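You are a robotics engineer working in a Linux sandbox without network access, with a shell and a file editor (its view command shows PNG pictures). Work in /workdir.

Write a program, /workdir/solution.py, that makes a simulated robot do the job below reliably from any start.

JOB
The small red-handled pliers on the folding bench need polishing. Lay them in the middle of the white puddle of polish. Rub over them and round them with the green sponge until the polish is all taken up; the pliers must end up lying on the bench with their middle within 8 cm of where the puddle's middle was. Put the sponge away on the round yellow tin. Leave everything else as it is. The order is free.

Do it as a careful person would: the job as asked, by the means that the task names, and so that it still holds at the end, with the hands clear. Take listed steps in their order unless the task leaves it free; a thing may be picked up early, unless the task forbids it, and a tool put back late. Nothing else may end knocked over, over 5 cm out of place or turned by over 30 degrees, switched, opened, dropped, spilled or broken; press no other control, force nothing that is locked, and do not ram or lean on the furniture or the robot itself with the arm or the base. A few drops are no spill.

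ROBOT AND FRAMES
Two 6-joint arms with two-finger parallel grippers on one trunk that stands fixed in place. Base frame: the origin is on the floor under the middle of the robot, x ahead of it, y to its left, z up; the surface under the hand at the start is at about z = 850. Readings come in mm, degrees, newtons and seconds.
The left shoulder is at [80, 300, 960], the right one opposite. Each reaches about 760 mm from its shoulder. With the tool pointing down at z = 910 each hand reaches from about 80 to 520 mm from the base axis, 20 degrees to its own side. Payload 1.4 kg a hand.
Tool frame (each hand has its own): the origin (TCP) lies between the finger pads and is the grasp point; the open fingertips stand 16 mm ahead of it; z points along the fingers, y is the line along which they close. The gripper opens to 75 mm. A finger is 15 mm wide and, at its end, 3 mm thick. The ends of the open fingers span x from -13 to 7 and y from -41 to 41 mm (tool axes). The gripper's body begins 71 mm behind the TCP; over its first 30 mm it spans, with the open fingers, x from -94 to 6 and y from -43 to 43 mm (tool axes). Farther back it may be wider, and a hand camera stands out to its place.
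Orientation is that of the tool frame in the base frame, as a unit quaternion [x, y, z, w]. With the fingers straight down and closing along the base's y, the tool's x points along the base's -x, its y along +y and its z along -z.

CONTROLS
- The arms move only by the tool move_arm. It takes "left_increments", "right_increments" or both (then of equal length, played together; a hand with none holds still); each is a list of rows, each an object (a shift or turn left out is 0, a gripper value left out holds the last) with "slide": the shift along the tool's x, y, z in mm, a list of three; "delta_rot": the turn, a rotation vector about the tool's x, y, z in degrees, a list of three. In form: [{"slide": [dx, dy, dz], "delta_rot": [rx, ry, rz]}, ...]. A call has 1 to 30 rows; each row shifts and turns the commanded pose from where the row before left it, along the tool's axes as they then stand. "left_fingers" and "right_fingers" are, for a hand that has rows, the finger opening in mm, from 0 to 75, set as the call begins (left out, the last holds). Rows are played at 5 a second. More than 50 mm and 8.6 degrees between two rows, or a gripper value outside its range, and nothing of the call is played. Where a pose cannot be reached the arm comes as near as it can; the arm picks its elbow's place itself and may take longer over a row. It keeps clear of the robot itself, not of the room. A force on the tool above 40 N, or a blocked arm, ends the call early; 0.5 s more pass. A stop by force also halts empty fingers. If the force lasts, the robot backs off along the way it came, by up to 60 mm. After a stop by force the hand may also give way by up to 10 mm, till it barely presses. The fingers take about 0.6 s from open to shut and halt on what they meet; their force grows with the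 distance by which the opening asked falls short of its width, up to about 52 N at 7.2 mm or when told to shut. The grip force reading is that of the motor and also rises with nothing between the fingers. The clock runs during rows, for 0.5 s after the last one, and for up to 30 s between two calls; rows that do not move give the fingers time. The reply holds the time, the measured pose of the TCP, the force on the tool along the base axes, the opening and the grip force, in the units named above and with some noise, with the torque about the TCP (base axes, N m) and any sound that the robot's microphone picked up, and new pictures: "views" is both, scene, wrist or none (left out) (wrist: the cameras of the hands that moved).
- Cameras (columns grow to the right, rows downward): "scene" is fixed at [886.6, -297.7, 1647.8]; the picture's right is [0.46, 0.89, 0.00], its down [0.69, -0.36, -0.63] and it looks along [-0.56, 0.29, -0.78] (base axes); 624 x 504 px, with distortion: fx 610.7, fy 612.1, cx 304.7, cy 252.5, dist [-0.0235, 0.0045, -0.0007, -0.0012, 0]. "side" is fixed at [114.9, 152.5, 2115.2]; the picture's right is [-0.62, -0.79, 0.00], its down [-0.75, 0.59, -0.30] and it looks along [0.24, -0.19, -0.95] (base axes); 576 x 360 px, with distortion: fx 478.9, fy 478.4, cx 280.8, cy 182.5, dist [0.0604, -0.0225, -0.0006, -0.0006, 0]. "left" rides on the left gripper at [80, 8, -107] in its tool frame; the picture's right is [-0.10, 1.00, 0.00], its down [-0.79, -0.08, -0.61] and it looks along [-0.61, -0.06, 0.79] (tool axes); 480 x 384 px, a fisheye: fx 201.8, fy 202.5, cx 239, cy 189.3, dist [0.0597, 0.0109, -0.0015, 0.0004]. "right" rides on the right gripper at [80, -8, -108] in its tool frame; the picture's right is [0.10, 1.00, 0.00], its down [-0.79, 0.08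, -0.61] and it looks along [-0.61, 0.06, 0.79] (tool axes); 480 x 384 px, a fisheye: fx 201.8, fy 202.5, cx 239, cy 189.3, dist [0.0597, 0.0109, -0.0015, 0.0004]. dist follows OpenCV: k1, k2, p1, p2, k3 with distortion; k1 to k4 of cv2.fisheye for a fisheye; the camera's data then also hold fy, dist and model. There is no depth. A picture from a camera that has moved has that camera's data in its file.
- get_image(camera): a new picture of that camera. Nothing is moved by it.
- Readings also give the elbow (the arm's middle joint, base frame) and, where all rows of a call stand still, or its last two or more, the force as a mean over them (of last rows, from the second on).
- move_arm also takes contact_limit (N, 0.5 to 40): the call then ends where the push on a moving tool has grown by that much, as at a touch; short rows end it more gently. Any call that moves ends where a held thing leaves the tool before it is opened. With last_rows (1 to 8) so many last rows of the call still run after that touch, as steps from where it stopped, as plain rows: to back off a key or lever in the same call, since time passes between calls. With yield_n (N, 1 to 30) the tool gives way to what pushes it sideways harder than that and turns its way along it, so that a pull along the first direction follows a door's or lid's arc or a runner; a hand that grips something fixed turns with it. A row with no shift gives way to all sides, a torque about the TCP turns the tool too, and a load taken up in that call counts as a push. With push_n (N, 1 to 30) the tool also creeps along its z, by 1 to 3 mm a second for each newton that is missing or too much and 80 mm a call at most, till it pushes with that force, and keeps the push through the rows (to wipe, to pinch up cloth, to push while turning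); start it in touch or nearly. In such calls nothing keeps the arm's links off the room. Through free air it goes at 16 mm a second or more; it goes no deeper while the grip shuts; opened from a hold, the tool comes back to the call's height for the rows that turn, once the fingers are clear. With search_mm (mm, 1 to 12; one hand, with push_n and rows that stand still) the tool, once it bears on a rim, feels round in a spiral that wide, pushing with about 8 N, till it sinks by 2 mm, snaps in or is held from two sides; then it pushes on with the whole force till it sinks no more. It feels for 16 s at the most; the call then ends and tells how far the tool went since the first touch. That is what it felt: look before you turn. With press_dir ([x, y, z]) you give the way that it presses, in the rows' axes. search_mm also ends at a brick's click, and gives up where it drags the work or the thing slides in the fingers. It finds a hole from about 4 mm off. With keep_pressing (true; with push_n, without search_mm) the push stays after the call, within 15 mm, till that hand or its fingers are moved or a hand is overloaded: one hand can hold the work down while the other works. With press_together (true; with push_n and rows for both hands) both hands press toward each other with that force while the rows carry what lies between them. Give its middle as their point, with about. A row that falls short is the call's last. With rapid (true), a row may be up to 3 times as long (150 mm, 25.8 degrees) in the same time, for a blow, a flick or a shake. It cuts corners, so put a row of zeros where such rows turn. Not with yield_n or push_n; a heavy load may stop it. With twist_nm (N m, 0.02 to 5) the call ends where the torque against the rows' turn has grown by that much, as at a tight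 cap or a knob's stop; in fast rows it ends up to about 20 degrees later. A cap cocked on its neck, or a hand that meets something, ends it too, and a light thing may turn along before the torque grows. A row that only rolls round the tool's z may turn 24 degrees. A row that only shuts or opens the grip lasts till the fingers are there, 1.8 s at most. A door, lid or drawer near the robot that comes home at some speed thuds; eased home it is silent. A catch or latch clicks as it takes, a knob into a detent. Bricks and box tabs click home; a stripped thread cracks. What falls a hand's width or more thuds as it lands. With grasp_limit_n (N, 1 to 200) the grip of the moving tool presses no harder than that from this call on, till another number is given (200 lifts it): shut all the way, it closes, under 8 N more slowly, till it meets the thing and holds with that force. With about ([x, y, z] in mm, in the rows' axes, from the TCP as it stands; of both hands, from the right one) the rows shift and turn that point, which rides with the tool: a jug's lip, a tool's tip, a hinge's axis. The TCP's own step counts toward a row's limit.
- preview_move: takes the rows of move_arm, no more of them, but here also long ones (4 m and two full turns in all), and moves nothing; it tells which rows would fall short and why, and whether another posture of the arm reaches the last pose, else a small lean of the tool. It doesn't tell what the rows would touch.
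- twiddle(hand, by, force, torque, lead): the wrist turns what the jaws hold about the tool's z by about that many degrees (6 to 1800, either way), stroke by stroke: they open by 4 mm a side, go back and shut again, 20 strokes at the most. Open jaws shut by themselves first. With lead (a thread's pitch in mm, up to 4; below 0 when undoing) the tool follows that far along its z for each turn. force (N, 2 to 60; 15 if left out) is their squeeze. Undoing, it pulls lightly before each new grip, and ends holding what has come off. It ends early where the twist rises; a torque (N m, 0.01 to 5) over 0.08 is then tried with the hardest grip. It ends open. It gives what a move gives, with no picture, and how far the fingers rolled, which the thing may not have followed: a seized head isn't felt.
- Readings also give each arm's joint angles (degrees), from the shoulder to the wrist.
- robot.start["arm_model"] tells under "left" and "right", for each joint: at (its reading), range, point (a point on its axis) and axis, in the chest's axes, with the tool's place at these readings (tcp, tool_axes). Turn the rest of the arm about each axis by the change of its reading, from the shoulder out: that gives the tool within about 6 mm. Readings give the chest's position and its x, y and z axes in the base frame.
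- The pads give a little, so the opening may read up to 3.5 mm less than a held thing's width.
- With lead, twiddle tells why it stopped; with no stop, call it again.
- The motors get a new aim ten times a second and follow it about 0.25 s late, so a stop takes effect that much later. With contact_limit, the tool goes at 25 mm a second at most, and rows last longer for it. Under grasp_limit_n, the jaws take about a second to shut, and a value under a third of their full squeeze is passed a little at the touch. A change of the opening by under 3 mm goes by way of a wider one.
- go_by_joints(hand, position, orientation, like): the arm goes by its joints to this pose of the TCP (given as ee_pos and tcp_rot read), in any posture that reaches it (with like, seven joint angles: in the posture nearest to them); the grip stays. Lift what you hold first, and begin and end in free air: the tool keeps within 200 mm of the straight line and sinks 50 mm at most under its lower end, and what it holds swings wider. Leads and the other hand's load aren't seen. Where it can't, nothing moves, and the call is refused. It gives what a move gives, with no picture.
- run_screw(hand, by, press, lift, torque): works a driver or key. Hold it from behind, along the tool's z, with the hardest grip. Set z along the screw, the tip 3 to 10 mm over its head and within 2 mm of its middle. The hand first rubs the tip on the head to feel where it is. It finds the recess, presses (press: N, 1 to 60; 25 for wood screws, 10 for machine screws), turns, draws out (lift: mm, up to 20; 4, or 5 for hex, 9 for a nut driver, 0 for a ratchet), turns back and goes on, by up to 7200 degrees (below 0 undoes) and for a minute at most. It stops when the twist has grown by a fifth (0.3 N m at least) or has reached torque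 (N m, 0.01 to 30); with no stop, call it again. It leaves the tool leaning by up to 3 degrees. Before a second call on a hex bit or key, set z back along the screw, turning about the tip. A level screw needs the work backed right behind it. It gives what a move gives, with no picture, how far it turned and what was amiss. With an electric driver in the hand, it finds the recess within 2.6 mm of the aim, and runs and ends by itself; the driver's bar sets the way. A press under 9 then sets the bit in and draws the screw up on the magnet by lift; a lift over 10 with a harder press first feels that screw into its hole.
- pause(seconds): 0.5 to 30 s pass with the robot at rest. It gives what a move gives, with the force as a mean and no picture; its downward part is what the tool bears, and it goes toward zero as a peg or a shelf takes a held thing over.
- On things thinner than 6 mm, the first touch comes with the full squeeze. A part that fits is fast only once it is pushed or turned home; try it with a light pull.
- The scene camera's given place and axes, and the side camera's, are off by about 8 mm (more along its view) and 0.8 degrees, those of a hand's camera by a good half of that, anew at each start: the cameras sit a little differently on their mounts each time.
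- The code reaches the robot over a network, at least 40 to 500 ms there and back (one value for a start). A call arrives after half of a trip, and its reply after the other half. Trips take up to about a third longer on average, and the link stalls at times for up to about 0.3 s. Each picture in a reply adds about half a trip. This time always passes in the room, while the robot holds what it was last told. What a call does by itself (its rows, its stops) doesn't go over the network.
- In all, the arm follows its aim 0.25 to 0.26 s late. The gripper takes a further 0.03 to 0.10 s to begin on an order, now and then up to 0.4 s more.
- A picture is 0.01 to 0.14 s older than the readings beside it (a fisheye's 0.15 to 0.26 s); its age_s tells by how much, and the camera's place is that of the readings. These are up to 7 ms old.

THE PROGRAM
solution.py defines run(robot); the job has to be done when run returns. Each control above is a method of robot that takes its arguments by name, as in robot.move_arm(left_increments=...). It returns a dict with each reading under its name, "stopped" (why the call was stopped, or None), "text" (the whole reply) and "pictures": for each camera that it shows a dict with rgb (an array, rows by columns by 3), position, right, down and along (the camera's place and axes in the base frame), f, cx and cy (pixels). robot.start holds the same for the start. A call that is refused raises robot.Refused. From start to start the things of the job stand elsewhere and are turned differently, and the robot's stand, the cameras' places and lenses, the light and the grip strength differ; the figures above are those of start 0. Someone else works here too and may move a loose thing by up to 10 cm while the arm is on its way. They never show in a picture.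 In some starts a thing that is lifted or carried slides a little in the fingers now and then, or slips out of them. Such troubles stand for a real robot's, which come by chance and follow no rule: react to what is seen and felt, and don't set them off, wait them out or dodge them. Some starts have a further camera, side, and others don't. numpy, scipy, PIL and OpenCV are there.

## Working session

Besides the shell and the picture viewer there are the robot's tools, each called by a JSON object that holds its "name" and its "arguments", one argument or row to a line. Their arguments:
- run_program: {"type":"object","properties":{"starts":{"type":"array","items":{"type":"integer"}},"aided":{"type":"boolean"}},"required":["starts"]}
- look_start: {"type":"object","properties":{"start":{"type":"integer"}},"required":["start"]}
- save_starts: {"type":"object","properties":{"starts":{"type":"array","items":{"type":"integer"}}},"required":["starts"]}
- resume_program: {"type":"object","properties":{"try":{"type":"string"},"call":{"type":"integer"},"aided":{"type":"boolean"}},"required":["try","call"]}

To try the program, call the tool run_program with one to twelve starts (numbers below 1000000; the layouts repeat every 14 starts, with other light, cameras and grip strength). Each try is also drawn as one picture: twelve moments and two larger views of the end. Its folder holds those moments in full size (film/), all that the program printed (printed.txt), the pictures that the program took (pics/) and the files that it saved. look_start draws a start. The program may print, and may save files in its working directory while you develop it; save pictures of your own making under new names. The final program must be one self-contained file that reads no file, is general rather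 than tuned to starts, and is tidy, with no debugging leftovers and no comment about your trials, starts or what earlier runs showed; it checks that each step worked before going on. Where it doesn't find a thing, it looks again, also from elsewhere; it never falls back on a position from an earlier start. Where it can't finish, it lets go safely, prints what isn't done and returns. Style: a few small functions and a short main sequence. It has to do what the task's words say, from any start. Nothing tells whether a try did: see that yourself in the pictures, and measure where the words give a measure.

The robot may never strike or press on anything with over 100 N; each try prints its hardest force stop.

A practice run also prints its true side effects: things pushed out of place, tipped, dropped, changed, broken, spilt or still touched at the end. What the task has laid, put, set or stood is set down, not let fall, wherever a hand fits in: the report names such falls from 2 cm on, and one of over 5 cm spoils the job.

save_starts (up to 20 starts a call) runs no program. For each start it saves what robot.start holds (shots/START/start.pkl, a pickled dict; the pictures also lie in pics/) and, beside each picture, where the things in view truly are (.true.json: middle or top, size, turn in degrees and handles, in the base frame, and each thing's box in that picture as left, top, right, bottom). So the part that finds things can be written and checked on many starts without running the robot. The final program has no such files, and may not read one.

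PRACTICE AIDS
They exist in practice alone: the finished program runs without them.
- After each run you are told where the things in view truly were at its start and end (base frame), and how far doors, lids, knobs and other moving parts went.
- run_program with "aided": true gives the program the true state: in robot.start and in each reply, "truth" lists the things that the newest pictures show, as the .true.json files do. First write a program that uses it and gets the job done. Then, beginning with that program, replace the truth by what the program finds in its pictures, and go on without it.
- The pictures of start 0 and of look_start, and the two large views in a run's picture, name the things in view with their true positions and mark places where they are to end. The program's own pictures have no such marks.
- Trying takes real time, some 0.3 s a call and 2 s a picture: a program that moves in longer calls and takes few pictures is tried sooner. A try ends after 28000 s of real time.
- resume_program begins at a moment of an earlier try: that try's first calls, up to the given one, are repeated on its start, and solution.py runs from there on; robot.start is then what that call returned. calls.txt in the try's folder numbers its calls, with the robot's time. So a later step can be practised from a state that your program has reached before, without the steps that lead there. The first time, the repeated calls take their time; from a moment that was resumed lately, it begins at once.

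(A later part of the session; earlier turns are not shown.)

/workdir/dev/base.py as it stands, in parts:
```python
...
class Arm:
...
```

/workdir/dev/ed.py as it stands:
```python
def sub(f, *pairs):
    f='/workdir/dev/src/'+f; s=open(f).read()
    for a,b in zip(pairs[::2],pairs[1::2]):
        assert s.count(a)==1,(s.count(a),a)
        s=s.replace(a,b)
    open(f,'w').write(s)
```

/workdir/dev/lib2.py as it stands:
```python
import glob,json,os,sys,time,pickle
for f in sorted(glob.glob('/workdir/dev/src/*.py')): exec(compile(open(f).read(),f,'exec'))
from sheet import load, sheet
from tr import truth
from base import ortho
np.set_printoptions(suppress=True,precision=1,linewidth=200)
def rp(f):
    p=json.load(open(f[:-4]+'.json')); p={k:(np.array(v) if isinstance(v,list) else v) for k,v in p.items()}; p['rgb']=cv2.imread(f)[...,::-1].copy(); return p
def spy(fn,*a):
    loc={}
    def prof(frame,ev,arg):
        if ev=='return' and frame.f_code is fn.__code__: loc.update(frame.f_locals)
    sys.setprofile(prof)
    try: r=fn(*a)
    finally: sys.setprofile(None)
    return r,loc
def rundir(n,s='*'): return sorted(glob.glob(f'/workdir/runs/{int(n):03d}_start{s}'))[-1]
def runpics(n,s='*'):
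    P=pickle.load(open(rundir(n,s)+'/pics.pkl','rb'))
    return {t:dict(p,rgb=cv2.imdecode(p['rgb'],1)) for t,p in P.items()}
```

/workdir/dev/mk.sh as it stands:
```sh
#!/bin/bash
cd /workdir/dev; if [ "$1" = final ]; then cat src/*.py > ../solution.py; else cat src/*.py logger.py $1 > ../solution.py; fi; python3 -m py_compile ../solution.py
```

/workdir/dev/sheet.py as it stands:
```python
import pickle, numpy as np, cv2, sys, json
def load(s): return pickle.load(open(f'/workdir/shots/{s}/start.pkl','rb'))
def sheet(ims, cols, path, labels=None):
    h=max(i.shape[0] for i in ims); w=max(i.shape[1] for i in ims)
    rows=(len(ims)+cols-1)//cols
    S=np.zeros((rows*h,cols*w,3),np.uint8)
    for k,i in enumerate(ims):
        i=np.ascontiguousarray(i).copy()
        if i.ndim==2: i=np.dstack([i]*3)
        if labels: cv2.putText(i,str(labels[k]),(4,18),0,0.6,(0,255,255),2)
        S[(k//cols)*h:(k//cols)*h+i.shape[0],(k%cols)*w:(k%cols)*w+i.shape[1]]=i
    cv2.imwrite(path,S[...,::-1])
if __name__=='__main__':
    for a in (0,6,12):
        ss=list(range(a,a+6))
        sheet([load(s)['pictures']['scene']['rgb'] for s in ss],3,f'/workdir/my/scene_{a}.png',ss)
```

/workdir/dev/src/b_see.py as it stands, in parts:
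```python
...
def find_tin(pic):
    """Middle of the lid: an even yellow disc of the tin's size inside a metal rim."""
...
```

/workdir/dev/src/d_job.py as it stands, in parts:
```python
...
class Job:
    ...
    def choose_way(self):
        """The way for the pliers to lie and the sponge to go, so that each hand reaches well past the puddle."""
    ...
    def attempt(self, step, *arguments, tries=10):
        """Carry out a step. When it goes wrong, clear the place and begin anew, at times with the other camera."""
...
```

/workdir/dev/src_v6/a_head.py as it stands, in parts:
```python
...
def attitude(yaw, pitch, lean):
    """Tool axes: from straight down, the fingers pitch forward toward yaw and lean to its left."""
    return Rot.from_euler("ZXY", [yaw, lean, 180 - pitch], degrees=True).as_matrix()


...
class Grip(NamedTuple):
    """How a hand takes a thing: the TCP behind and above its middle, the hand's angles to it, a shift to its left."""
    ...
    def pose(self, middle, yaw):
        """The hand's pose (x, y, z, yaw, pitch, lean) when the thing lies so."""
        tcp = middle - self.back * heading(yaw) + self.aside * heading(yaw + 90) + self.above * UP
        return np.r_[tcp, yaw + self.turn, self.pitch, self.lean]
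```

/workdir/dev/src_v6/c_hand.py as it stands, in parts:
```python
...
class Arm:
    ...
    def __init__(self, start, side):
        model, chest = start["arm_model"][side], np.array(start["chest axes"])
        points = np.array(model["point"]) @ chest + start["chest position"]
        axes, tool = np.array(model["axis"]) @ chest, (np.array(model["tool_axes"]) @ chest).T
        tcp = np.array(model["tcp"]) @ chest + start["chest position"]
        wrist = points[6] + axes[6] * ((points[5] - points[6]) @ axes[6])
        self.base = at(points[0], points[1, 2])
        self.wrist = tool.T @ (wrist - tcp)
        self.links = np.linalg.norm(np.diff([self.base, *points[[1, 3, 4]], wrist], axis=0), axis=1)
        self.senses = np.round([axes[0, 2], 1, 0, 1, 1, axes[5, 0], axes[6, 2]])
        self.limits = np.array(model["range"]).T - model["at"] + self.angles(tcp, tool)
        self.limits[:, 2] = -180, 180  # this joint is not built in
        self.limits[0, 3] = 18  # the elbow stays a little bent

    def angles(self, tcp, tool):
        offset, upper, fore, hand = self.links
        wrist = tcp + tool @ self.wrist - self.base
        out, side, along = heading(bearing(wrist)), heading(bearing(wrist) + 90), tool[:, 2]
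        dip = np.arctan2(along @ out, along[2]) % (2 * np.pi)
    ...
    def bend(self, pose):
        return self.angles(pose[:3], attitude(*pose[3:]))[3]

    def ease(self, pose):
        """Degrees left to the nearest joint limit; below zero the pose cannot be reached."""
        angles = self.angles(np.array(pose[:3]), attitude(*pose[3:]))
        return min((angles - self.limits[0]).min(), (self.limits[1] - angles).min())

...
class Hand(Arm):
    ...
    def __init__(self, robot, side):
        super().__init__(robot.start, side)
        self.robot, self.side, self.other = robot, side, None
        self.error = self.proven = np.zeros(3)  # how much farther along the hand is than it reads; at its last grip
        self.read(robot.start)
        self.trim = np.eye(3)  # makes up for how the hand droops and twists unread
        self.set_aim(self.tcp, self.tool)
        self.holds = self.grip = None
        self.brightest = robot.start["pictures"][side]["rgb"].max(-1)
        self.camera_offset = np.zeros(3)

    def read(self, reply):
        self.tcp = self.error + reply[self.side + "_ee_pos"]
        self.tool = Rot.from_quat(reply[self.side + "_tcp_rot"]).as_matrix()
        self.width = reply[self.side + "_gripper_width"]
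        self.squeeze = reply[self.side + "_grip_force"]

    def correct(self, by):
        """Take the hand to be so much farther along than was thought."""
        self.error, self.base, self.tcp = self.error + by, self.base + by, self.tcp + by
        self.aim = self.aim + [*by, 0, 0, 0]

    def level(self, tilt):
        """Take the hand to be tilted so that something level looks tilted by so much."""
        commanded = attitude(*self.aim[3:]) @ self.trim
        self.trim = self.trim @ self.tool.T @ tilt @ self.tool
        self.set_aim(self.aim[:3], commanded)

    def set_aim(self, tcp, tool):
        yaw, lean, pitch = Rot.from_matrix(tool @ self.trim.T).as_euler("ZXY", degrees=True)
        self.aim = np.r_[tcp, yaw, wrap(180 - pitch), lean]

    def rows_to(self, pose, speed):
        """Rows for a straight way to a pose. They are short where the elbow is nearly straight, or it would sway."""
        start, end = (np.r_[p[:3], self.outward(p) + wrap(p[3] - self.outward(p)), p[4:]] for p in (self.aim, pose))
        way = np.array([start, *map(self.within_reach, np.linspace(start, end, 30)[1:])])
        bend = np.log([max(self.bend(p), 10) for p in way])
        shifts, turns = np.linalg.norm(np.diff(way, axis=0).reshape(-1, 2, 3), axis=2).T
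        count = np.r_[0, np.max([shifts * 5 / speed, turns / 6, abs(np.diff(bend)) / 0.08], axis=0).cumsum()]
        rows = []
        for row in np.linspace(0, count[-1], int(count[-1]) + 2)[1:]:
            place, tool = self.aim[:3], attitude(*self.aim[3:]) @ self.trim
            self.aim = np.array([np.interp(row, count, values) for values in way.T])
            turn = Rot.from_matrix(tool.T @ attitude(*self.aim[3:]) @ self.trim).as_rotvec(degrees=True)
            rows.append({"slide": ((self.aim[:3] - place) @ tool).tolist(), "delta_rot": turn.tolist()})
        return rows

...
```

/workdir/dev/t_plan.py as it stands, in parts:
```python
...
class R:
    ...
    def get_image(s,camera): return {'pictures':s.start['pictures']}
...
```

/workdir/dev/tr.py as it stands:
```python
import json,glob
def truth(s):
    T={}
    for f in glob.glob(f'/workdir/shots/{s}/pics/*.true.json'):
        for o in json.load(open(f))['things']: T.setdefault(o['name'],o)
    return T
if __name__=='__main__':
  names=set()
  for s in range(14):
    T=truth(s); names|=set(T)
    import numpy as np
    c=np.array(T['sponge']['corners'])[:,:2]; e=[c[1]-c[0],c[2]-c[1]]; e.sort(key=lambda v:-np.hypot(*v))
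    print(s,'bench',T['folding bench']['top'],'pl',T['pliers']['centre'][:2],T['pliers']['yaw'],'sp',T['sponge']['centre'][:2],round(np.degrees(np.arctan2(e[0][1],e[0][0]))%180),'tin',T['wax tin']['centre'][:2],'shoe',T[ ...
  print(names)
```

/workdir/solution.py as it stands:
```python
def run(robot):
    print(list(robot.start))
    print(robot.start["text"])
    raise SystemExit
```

{"name": "resume_program", "arguments": {
  "try": "041_start149",
  "call": 41
}}

```text
start 149: the program ran to its end; ended at 67 s after 0 calls; force stops 0; side effects: wax sponge is still touched; picture: runs/043_start149/film.png
truly, at the start (base frame, mm): pliers middle [548.0, -188.0, 858.0], turned -116.0 degrees; folding bench top [688.0, -200.0, 850.0], turned -90.0 degrees; sponge middle [507.0, 209.0, 866.0]; wax tin middle [561.0, 339.0, 859.0], turned 59.0 degrees; shoe middle [508.0, 481.0, 887.0], turned -90.0 degrees; shoe middle [508.0, 599.0, 887.0], turned -90.0 degrees; shoe dryer dial middle [738.0, 355.0, 914.0], turned to 0.0 degrees (shut 0.0, open 90.0); ironing pad middle [578.0, -600.0, 854.0], turned -90.0 degrees; tea towel middle [578.0, -603.0, 859.0], its own corners [[429.0, -406.0, 859.0], [429.0, -768.0, 862.0], [709.0, -787.0, 860.0], [708.0, -426.0, 865.0]], 100% lying open
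truly, at the end (base frame, mm): pliers middle [519.0, 44.0, 858.0], turned -130.0 degrees; folding bench top [688.0, -200.0, 850.0], turned -90.0 degrees; sponge middle [507.0, 208.0, 867.0]; wax tin middle [561.0, 339.0, 859.0], turned 59.0 degrees; shoe middle [508.0, 481.0, 887.0], turned -90.0 degrees; shoe dryer dial middle [738.0, 355.0, 914.0], turned to 0.0 degrees (shut 0.0, open 90.0); shoe middle [508.0, 599.0, 887.0], turned -90.0 degrees; ironing pad middle [578.0, -600.0, 854.0], turned -90.0 degrees; tea towel middle [578.0, -603.0, 859.0], its own corners [[429.0, -406.0, 859.0], [429.0, -768.0, 862.0], [709.0, -787.0, 860.0], [708.0, -426.0, 865.0]], 100% lying open
truly, parts that move: shoe dryer dial turns from 0 (shut) to 90 (open) degrees: 0 at the start, 0 to 0 on the way, 0 at the end
['stopped', 'text', 'time_s', 'left_ee_pos', 'left_tcp_rot', 'left_contact_force', 'left_mean force', 'left_torque', 'left_gripper_width', 'left_grip_force', 'left_joint angles', 'left_elbow', 'right_ee_pos', 'right_tcp_rot', 'right_contact_force', 'right_mean force', 'right_torque', 'right_gripper_width', 'right_grip_force', 'right_joint angles', 'right_elbow', "left joints allow a turn about the tool's z of", 'chest position', 'chest axes', 'pictures', 'arm_model']
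time_s: 67.0
left_ee_pos: [510.3, 211.6, 877.5]
left_tcp_rot: [0.698, 0.616, -0.283, 0.231]
left_contact_force: [0.7, 1.1, 1.8]
left_mean force: [0.44, 0.28, 2.32]
left_torque: [0.02, -0.03, -0.01]
left_gripper_width: 28.8
left_grip_force: 12.3
left_joint angles: [1.1, 50.6, 0.0, 58.8, 78.2, 47.7, -98.9]
left_elbow: [284.0, 295.8, 1128.0]
right_ee_pos: [281.5, -302.0, 993.4]
right_tcp_rot: [-0.001, 0.996, -0.002, 0.086]
right_contact_force: [2.0, 0.0, -0.2]
right_mean force: [1.64, 0.72, 0.58]
right_torque: [-0.04, -0.03, -0.03]
right_gripper_width: 74.9
right_grip_force: 0.0
right_joint angles: [-0.3, -10.5, 0.0, 110.1, 70.4, 90.2, -0.4]
right_elbow: [32.1, -300.1, 1220.2]
left joints allow a turn about the tool's z of: [10.0, -50.0]
chest position: [0.0, -0.0, 960.0]
chest axes: [[1.0, 0.0, 0.0], [0.0, 1.0, 0.0], [0.0, 0.0, 1.0]]
```

{"name": "resume_program", "arguments": {
  "try": "041_start149",
  "call": 43
}}

```text
start 149: the program ran to its end; ended at 70 s after 0 calls; force stops 0; side effects: wax sponge is still touched; picture: runs/044_start149/film.png
truly, at the start (base frame, mm): pliers middle [548.0, -188.0, 858.0], turned -116.0 degrees; folding bench top [688.0, -200.0, 850.0], turned -90.0 degrees; sponge middle [507.0, 209.0, 866.0]; wax tin middle [561.0, 339.0, 859.0], turned 59.0 degrees; shoe middle [508.0, 481.0, 887.0], turned -90.0 degrees; shoe middle [508.0, 599.0, 887.0], turned -90.0 degrees; shoe dryer dial middle [738.0, 355.0, 914.0], turned to 0.0 degrees (shut 0.0, open 90.0); ironing pad middle [578.0, -600.0, 854.0], turned -90.0 degrees; tea towel middle [578.0, -603.0, 859.0], its own corners [[429.0, -406.0, 859.0], [429.0, -768.0, 862.0], [709.0, -787.0, 860.0], [708.0, -426.0, 865.0]], 100% lying open
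truly, at the end (base frame, mm): pliers middle [519.0, 44.0, 858.0], turned -130.0 degrees; folding bench top [688.0, -200.0, 850.0], turned -90.0 degrees; sponge middle [506.0, 209.0, 902.0]; wax tin middle [561.0, 339.0, 859.0], turned 59.0 degrees; shoe dryer dial middle [738.0, 355.0, 914.0], turned to 0.0 degrees (shut 0.0, open 90.0); shoe middle [508.0, 481.0, 887.0], turned -90.0 degrees; shoe middle [508.0, 599.0, 887.0], turned -90.0 degrees; ironing pad middle [578.0, -600.0, 854.0], turned -90.0 degrees; tea towel middle [578.0, -603.0, 859.0], its own corners [[429.0, -406.0, 859.0], [429.0, -768.0, 862.0], [709.0, -787.0, 860.0], [708.0, -426.0, 865.0]], 100% lying open
truly, parts that move: shoe dryer dial turns from 0 (shut) to 90 (open) degrees: 0 at the start, 0 to 0 on the way, 0 at the end
['stopped', 'text', 'time_s', 'left_ee_pos', 'left_tcp_rot', 'left_contact_force', 'left_torque', 'left_gripper_width', 'left_grip_force', 'left_joint angles', 'left_elbow', 'left hand out of reach, approached as far as the arm can', 'right_ee_pos', 'right_tcp_rot', 'right_contact_force', 'right_torque', 'right_gripper_width', 'right_grip_force', 'right_joint angles', 'right_elbow', "left joints allow a turn about the tool's z of", 'chest position', 'chest axes', 'stopped in row 2 (left hand)', 'pictures', 'arm_model']
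time_s: 69.7
left_ee_pos: [509.1, 212.1, 915.7]
left_tcp_rot: [0.697, 0.619, -0.285, 0.224]
left_contact_force: [-0.3, 0.9, -0.9]
left_torque: [0.0, 0.02, 0.03]
left_gripper_width: 29.7
left_grip_force: 10.7
left_joint angles: [1.2, 50.7, 0.0, 49.8, 87.5, 48.1, -98.7]
left_elbow: [283.9, 295.0, 1127.0]
left hand out of reach, approached as far as the arm can: row 2 (row 2: joint 4 at its end (1 is at the shoulder); short by 8.0 mm and 0.0 degrees)
right_ee_pos: [281.6, -302.2, 993.3]
right_tcp_rot: [-0.001, 0.996, -0.003, 0.086]
right_contact_force: [-0.7, 0.9, -0.1]
right_torque: [0.0, -0.04, -0.04]
right_gripper_width: 74.9
right_grip_force: 0.1
right_joint angles: [-0.3, -10.5, 0.0, 110.1, 70.4, 90.2, -0.3]
right_elbow: [32.0, -300.1, 1220.0]
left joints allow a turn about the tool's z of: [10.0, 0.0]
chest position: [0.0, -0.0, 960.0]
chest axes: [[1.0, 0.0, 0.0], [0.0, 1.0, 0.0], [0.0, 0.0, 1.0]]
stopped in row 2 (left hand): the held thing left the tool; the commanded pose is now the measured one
```

```bash
cd /workdir/dev; for s in 157 158 149; do grep -E "plan_sponge|correct left|find_sponge  <.*left|find_puddle|fingers left 28|draw_sponge_back" -A0 ../runs/042_start$s/log.txt | grep -v '^--' | sed -n '1,/draw_sponge_back/p' | cut -c1-150; done; cat > t_j4.py <<'EOF'
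from lib2 import *
a=Arm(load(9),'left')
for p,q in (([509.1, 212.1, 915.7],[0.697, 0.619, -0.285, 0.224]),([510.3, 211.6, 877.5],[0.698, 0.616, -0.283, 0.231])):
    print(a.angles(np.array(p),Rot.from_quat(q).as_matrix()), Rot.from_quat(q).as_euler('ZXY',degrees=True))
print(a.limits)
EOF
python3 t_j4.py
```

```text
4/5/11   find_puddle <3_side> -> [515.2 -58.7 850. ]
4/5/11   find_puddle <4_scene> -> [518.7 -78.4 850. ]
5/5/13   find_puddle <5_side> -> [515.3 -59.1 850. ]
30/44/84     plan_sponge  [431.3 176.5 865.9] 110.0 -> ((6,8,0,45,0.0,0.0),290.0)
33/51/94       find_sponge  <33_left> -> ([428.8 167.7 865.4],111.5,rot[-3.6  2.5  0.1])
33/51/94     correct left [2.5 8.8 0.6] -> None | aim [431.7 190.9 949.5 -70.2  42.5   3.6] lag [1.1 0.1 4. ] w 75.0 sq 0.0 F [0.0, -0.2, 1.7]
35/54/99       find_sponge  <35_left> -> ([434.2 182.  866.7],111.3,rot[ 0.7  0.6 -0. ])
35/54/99     correct left [-2.9 -5.5 -0.8] -> None | aim [426.2 176.5 908.2 -68.5  45.8   0.4] lag [1.6 0.7 4. ] w 75.0 sq 0.1 F [-0.9, 0.1, 1.8]
37/56/105       find_sponge  <37_left> -> ([432.9 176.3 866.4],111.7,rot[ 0.   0.2 -0. ])
37/56/105     correct left [-1.6  0.2 -0.4] -> None | aim [427.5 182.2 906.5 -68.7  45.1   0.2] lag [-1.7 -0.7 -1.2] w 75.0 sq 0.1 F [-3.6, -0.9, -0.1
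43/66/128     fingers left 28 -> None | aim [428.1 183.7 869.5 -68.3  45.    0. ] lag [ 2.3 -2.6  5.9] w 29.4 sq 12.0 F [-1.8, -0.8, 1.2]
43/66/128     draw_sponge_back 
4/5/10   find_puddle <3_side> -> [525.9 -59.1 850. ]
4/5/10   find_puddle <4_scene> -> [518.1 -73.4 850. ]
5/5/12   find_puddle <5_side> -> [526.  -59.1 850. ]
16/20/42     correct left [0. 0. 0.] -> None | aim [280.  299.8 985.    0.   10.    0. ] lag [ 0.9 -0.3 -0.1] w 75.0 sq 0.2 F [1.9, 0.2, 1.8]
38/60/116     plan_sponge  [398.  163.5 866. ] 57.5 -> ((6,8,0,45,0.0,0.0),57.5)
41/66/125       find_sponge  <41_left> -> ([396.8 173.9 861.9],58.7,rot[ 1.2  0.4 -0. ])
41/66/125     correct left [  1.2 -10.5   4.1] -> None | aim [396.  147.9 953.   57.5  44.2  -0.9] lag [-0.7  0.   5.4] w 75.0 sq 0.0 F [1.1, 0.3, 0.6
44/69/133       find_sponge  <44_left> -> ([398.9 162.6 867.1],59.2,rot[-0.8  0.5  0. ])
44/69/133     correct left [-0.9  0.9 -1.1] -> None | aim [393.8 161.4 904.2  58.7  45.9  -0. ] lag [ 0.2 -3.5  3.6] w 75.0 sq 0.1 F [0.5, -0.6, 2.3]
49/77/155     fingers left 28 -> None | aim [393.  159.5 868.1  59.2  45.    0. ] lag [1.6 0.5 5.1] w 30.1 sq 12.4 F [0.4, -0.6, 1.7]
49/77/155     draw_sponge_back 
4/5/10   find_puddle <3_side> -> [517.5  26.  850. ]
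4/5/10   find_puddle <4_scene> -> [515.5  34.  850. ]
5/5/12   find_puddle <5_side> -> [517.6  26.1 850. ]
31/46/88     plan_sponge  [505.7 193.4 866. ] 81.8 -> ((6,8,0,40,0.0,0.0),261.8)
34/55/101       find_sponge  <34_left> -> ([505.2 203.1 862.8],82.1,rot[-2.   2.3  0. ])
34/55/101     correct left [ 0.5 -9.7  3.1] -> None | aim [502.1 190.8 952.1 -98.3  37.7   2. ] lag [-2.9  2.   2.9] w 75.0 sq 0.1 F [-4.3, 0.5, -1.0]
37/58/108       find_sponge  <37_left> -> ([509.3 197.3 867.7],82.2,rot[ 0.5  0.1 -0. ])
37/58/108     correct left [-3.6 -3.9 -1.7] -> None | aim [502.4 196.3 901.3 -97.9  40.5   0.2] lag [ 0.5 -0.1  6. ] w 75.0 sq 0.1 F [0.8, 0.1, 1.4]
43/68/134     fingers left 28 -> None | aim [506.2 198.3 876.1 -97.9  40.8   0.7] lag [0.1 0.2 0.5] w 29.1 sq 12.7 F [-2.4, -0.7, 0.9]
43/68/134     draw_sponge_back 
[  1.2  50.9   0.   35.8 101.5 -41.8 -98.7] [-97.7  -2.3 137.6]
[  1.1  50.6   0.   45.1  91.9 -42.3 -99. ] [-97.7  -1.5 137.2]
[[-148.   -88.  -180.    18.   -74.2  -88.  -118. ]
 [ 173.   118.   180.   161.2  101.8   88.   118. ]]
```

```bash
cd /workdir/dev; cat > e.py <<'EOF'
from ed import sub
sub("c_hand.py",
'''        self.limits[0, 3] = 18  # the elbow stays a little bent
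''','''        self.limits[0, 3] = 18  # the elbow stays a little bent
        self.trim = np.eye(3)  # makes up for how the hand droops and twists unread

    def tool_for(self, pose):
        return attitude(*pose[3:]) @ self.trim
''',
'''self.angles(pose[:3], attitude(*pose[3:]))[3]''','''self.angles(pose[:3], self.tool_for(pose))[3]''',
'''self.angles(np.array(pose[:3]), attitude(*pose[3:]))''','''self.angles(np.array(pose[:3]), self.tool_for(pose))''',
'''        self.read(robot.start)
        self.trim = np.eye(3)  # makes up for how the hand droops and twists unread
''','''        self.read(robot.start)
''',
'''commanded = attitude(*self.aim[3:]) @ self.trim''','''commanded = self.tool_for(self.aim)''',
'''self.aim[:3], attitude(*self.aim[3:]) @ self.trim''','''self.aim[:3], self.tool_for(self.aim)''',
'''tool.T @ attitude(*self.aim[3:]) @ self.trim)''','''tool.T @ self.tool_for(self.aim))''')
EOF
python3 e.py; cat > x_speck.py <<'EOF'

def _run(robot):
    robot.start = dict(robot.pause(seconds=0.5), arm_model=robot.start["arm_model"])
    robot.start["pictures"] = {c: robot.get_image(camera=c)["pictures"][c] for c in ("scene", "side", "left", "right")}
    job = Job(robot); h = job.rubber
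    tin = find_tin(robot.start["pictures"]["side"])
    a = tin[0] > 590
    job.puddle = np.array([515., -59, 850] if a else [526., -59, 850]); job.tin = tin; job.choose_way()
    job.cameras["scene"] += [-3.5, 19.7, 0] if a else [7.8, 14.3, 0]; job.room = np.full(GRID.shape[:2], 99.); job.sponge_untouched = job.polish_covered = False
    h.trim = attitude(job.way + job.slant, 45, 0).T @ h.tool; h.set_aim(h.tcp, h.tool)
    h.correct(np.array([-2, 3.5, -0.6] if a else [0.3, -9.6, 3])); h.camera_offset = np.array(OFF[int(a)])
    h.holds, h.grip = "sponge", Grip(6, 9, 0, 45)
    job.rounds = iter(range(5))
    print(job.attempt(job.wipe_up))
EOF
for s in 158 157; do grep "look left" ../runs/042_start$s/log.txt | sed -n 2p | sed 's/.*cam //'; done > /tmp/off; python3 - <<'EOF' >> x_speck.py
print("OFF =",[[float(x) for x in l.strip(' []\n').split()] for l in open('/tmp/off')])
EOF
tail -1 x_speck.py; ./mk.sh x_speck.py
```

```text
OFF = [[0.0, 2.5, -3.5], [0.7, 1.8, 4.4]]
```

{"name": "resume_program", "arguments": {
  "try": "041_start157",
  "call": 142
}}

```text
start 157: the program ran to its end; ended at 415 s after 54 calls; force stops 0; side effects: wax sponge is still touched; picture: runs/045_start157/film.png
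truly, at the start (base frame, mm): pliers middle [428.0, -176.0, 858.0], turned -18.0 degrees; folding bench top [688.0, -300.0, 850.0], turned -90.0 degrees; sponge middle [433.0, 175.0, 866.0]; wax tin middle [613.0, 130.0, 859.0], turned 59.0 degrees; shoe middle [508.0, 381.0, 887.0], turned -90.0 degrees; shoe middle [508.0, 499.0, 887.0], turned -90.0 degrees; shoe dryer dial middle [738.0, 255.0, 914.0], turned to 0.0 degrees (shut 0.0, open 90.0); ironing pad middle [578.0, -700.0, 854.0], turned -90.0 degrees; tea towel middle [578.0, -703.0, 859.0], its own corners [[429.0, -506.0, 859.0], [429.0, -868.0, 862.0], [709.0, -887.0, 860.0], [708.0, -526.0, 865.0]], 100% lying open
truly, at the end (base frame, mm): pliers middle [535.0, -15.0, 858.0], turned -19.0 degrees; folding bench top [688.0, -300.0, 850.0], turned -90.0 degrees; sponge middle [447.0, 181.0, 914.0]; wax tin middle [613.0, 130.0, 859.0], turned 59.0 degrees; shoe middle [508.0, 381.0, 887.0], turned -90.0 degrees; shoe dryer dial middle [738.0, 255.0, 914.0], turned to 0.0 degrees (shut 0.0, open 90.0); shoe middle [508.0, 499.0, 887.0], turned -90.0 degrees
truly, parts that move: shoe dryer dial turns from 0 (shut) to 90 (open) degrees: 0 at the start, 0 to 0 on the way, 0 at the end
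True
```

{"name": "resume_program", "arguments": {
  "try": "041_start158",
  "call": 141
}}

```text
start 158: the program ran to its end; ended at 366 s after 36 calls; force stops 0; side effects: wax sponge is still touched; picture: runs/046_start158/film.png
truly, at the start (base frame, mm): pliers middle [504.0, -169.0, 858.0], turned -20.0 degrees; folding bench top [688.0, -300.0, 850.0], turned -90.0 degrees; sponge middle [389.0, 161.0, 866.0]; wax tin middle [569.0, 119.0, 859.0], turned 100.0 degrees; shoe middle [508.0, 381.0, 887.0], turned -90.0 degrees; shoe middle [508.0, 499.0, 887.0], turned -90.0 degrees; shoe dryer dial middle [738.0, 255.0, 914.0], turned to 0.0 degrees (shut 0.0, open 90.0); ironing pad middle [578.0, -700.0, 854.0], turned -90.0 degrees; tea towel middle [578.0, -703.0, 859.0], its own corners [[429.0, -506.0, 859.0], [429.0, -868.0, 862.0], [709.0, -887.0, 860.0], [708.0, -526.0, 865.0]], 100% lying open
truly, at the end (base frame, mm): pliers middle [532.0, -20.0, 858.0], turned -19.0 degrees; folding bench top [688.0, -300.0, 850.0], turned -90.0 degrees; sponge middle [451.0, 193.0, 925.0]; wax tin middle [569.0, 119.0, 859.0], turned 100.0 degrees; shoe middle [508.0, 381.0, 887.0], turned -90.0 degrees; shoe dryer dial middle [738.0, 255.0, 914.0], turned to 0.0 degrees (shut 0.0, open 90.0); shoe middle [508.0, 499.0, 887.0], turned -90.0 degrees
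truly, parts that move: shoe dryer dial turns from 0 (shut) to 90 (open) degrees: 0 at the start, 0 to 0 on the way, 0 at the end
True
```

```bash
cd /workdir/dev; ./mk.sh final; for d in 045_start157 046_start158; do echo == $d; grep -E "find_drops|polish_left .*->|!!| rub |touch_down" ../runs/$d/log.txt | cut -c1-190; done; cat > t_speck6.py <<'EOF'
from lib2 import *
ims=[];lab=[]
for n in (45,46):
    for t,p in runpics(n).items():
        if t.endswith('left') and int(t.split('_')[0])>5: ims.append(p['rgb'][:190,70:410]); lab.append(f'{n} {t}')
sheet(ims,4,'/workdir/my/a.png',lab)
EOF
python3 t_speck6.py
```

```text
== 045_start157
11/311/1151     find_drops <7_left> cells7563 -> n5 at [518.4 -86.8]
11/311/1151   polish_left  -> (n5 at [ 13.1 -24.8],([524.1 -29.4 858. ],-17.9,0.3))
21/329/1212       touch_down right [500.7 -20.4 865. ] -> None | aim [502.8 -25.1 845.3 -21.2  40.    0. ] lag [-1.8  4.1 18.7] w 74.9 sq 0.1 F [1.6, 2.8, 5.8]
26/338/1247     touch_down right [509.4  -3.4 863.9] -> None | aim [520.   -1.1 853.9 -20.9  40.    0. ] lag [-3.8  1.8 13.2] w 51.8 sq 40.8 F [2.9, 3.4, 4.3]
31/350/1291   rub  ((13.1,-24.8),(43.1,-24.8),(-16.9,-24.8),(43.1,-13.2),(-16.9,-13.2),(43.1,-36.8),(-16.9,-36.8),(43.1,-24.8))
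34/358/1320     touch_down left [512.8 -84.7 875. ] 13 -> None | aim [518.1 -84.8 852.  -20.9  45.    0. ] lag [-1.4 -3.6 23.8] w 29.8 sq 11.3 F [-2.3, 1.5, 5.2]
42/380/1393     find_drops <38_left> cells7952 -> []
42/380/1393   polish_left  -> ([],([534.3  -6.6 858. ],-19.2,0.2))
42/380/1393   rub  ((13.1,-24.8),(43.1,-24.8),(-16.9,-24.8),(43.1,-13.3),(-16.9,-13.3),(43.1,-36.8),(-16.9,-36.8),(43.1,-24.8))
45/389/1415     touch_down left [512.8 -84.7 875. ] 13 -> None | aim [517.9 -86.6 851.8 -20.9  45.    0. ] lag [-0.6 -1.8 24.2] w 29.8 sq 11.3 F [0.0, -0.1, 4.1]
53/412/1485     find_drops <49_left> cells7948 -> []
53/412/1485   polish_left  -> ([],([534.3  -6.6 858. ],-19.2,0.3))
== 046_start158
11/287/904     find_drops <7_left> cells7790 -> [[ 510. -132.]
11/287/904   polish_left  -> ([[ 10.6 -74. ]
11/287/904   rub  ((11.5,-73.6),(41.5,-73.6),(-18.5,-73.6),(41.5,-61.6),(-18.5,-61.6),(41.5,-85.6),(-18.5,-85.6),(41.5,-73.6))
14/296/933     touch_down left [ 505.4 -129.9  875. ] 13 -> None | aim [ 511.4 -130.4  850.   -20.5   45.     0. ] lag [-2.9 -4.  22.4] w 29.7 sq 11.7 F [0.1, -1.0, 3.8]
23/325/1041     find_drops <19_left> cells7791 -> []
23/325/1041   polish_left  -> ([],([543.  -11.5 858. ],-19.4,0.3))
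23/325/1041   rub  ((11.5,-73.6),(41.5,-73.6),(-18.5,-73.6),(41.5,-61.6),(-18.5,-61.6),(41.5,-85.6),(-18.5,-85.6),(41.5,-73.6))
26/334/1069     touch_down left [ 505.4 -129.9  875. ] 13 -> None | aim [ 512.3 -130.3  850.   -20.5   45.     0. ] lag [-4.3 -3.7 22.8] w 29.7 sq 11.5 F [-0.4, -0.3, 3.4]
35/364/1198     find_drops <31_left> cells7795 -> []
35/364/1198   polish_left  -> ([],([543.1 -11.5 858. ],-19.4,0.3))
```

```bash
cd /workdir; awk 'length>120' solution.py | head; wc -l solution.py; md5sum solution.py; ls runs | tail -8
```

```text
999 solution.py
b64e35de569314f7cd1a2825462534ea  solution.py
042_start149
042_start151
042_start157
042_start158
043_start149
044_start149
045_start157
046_start158
```

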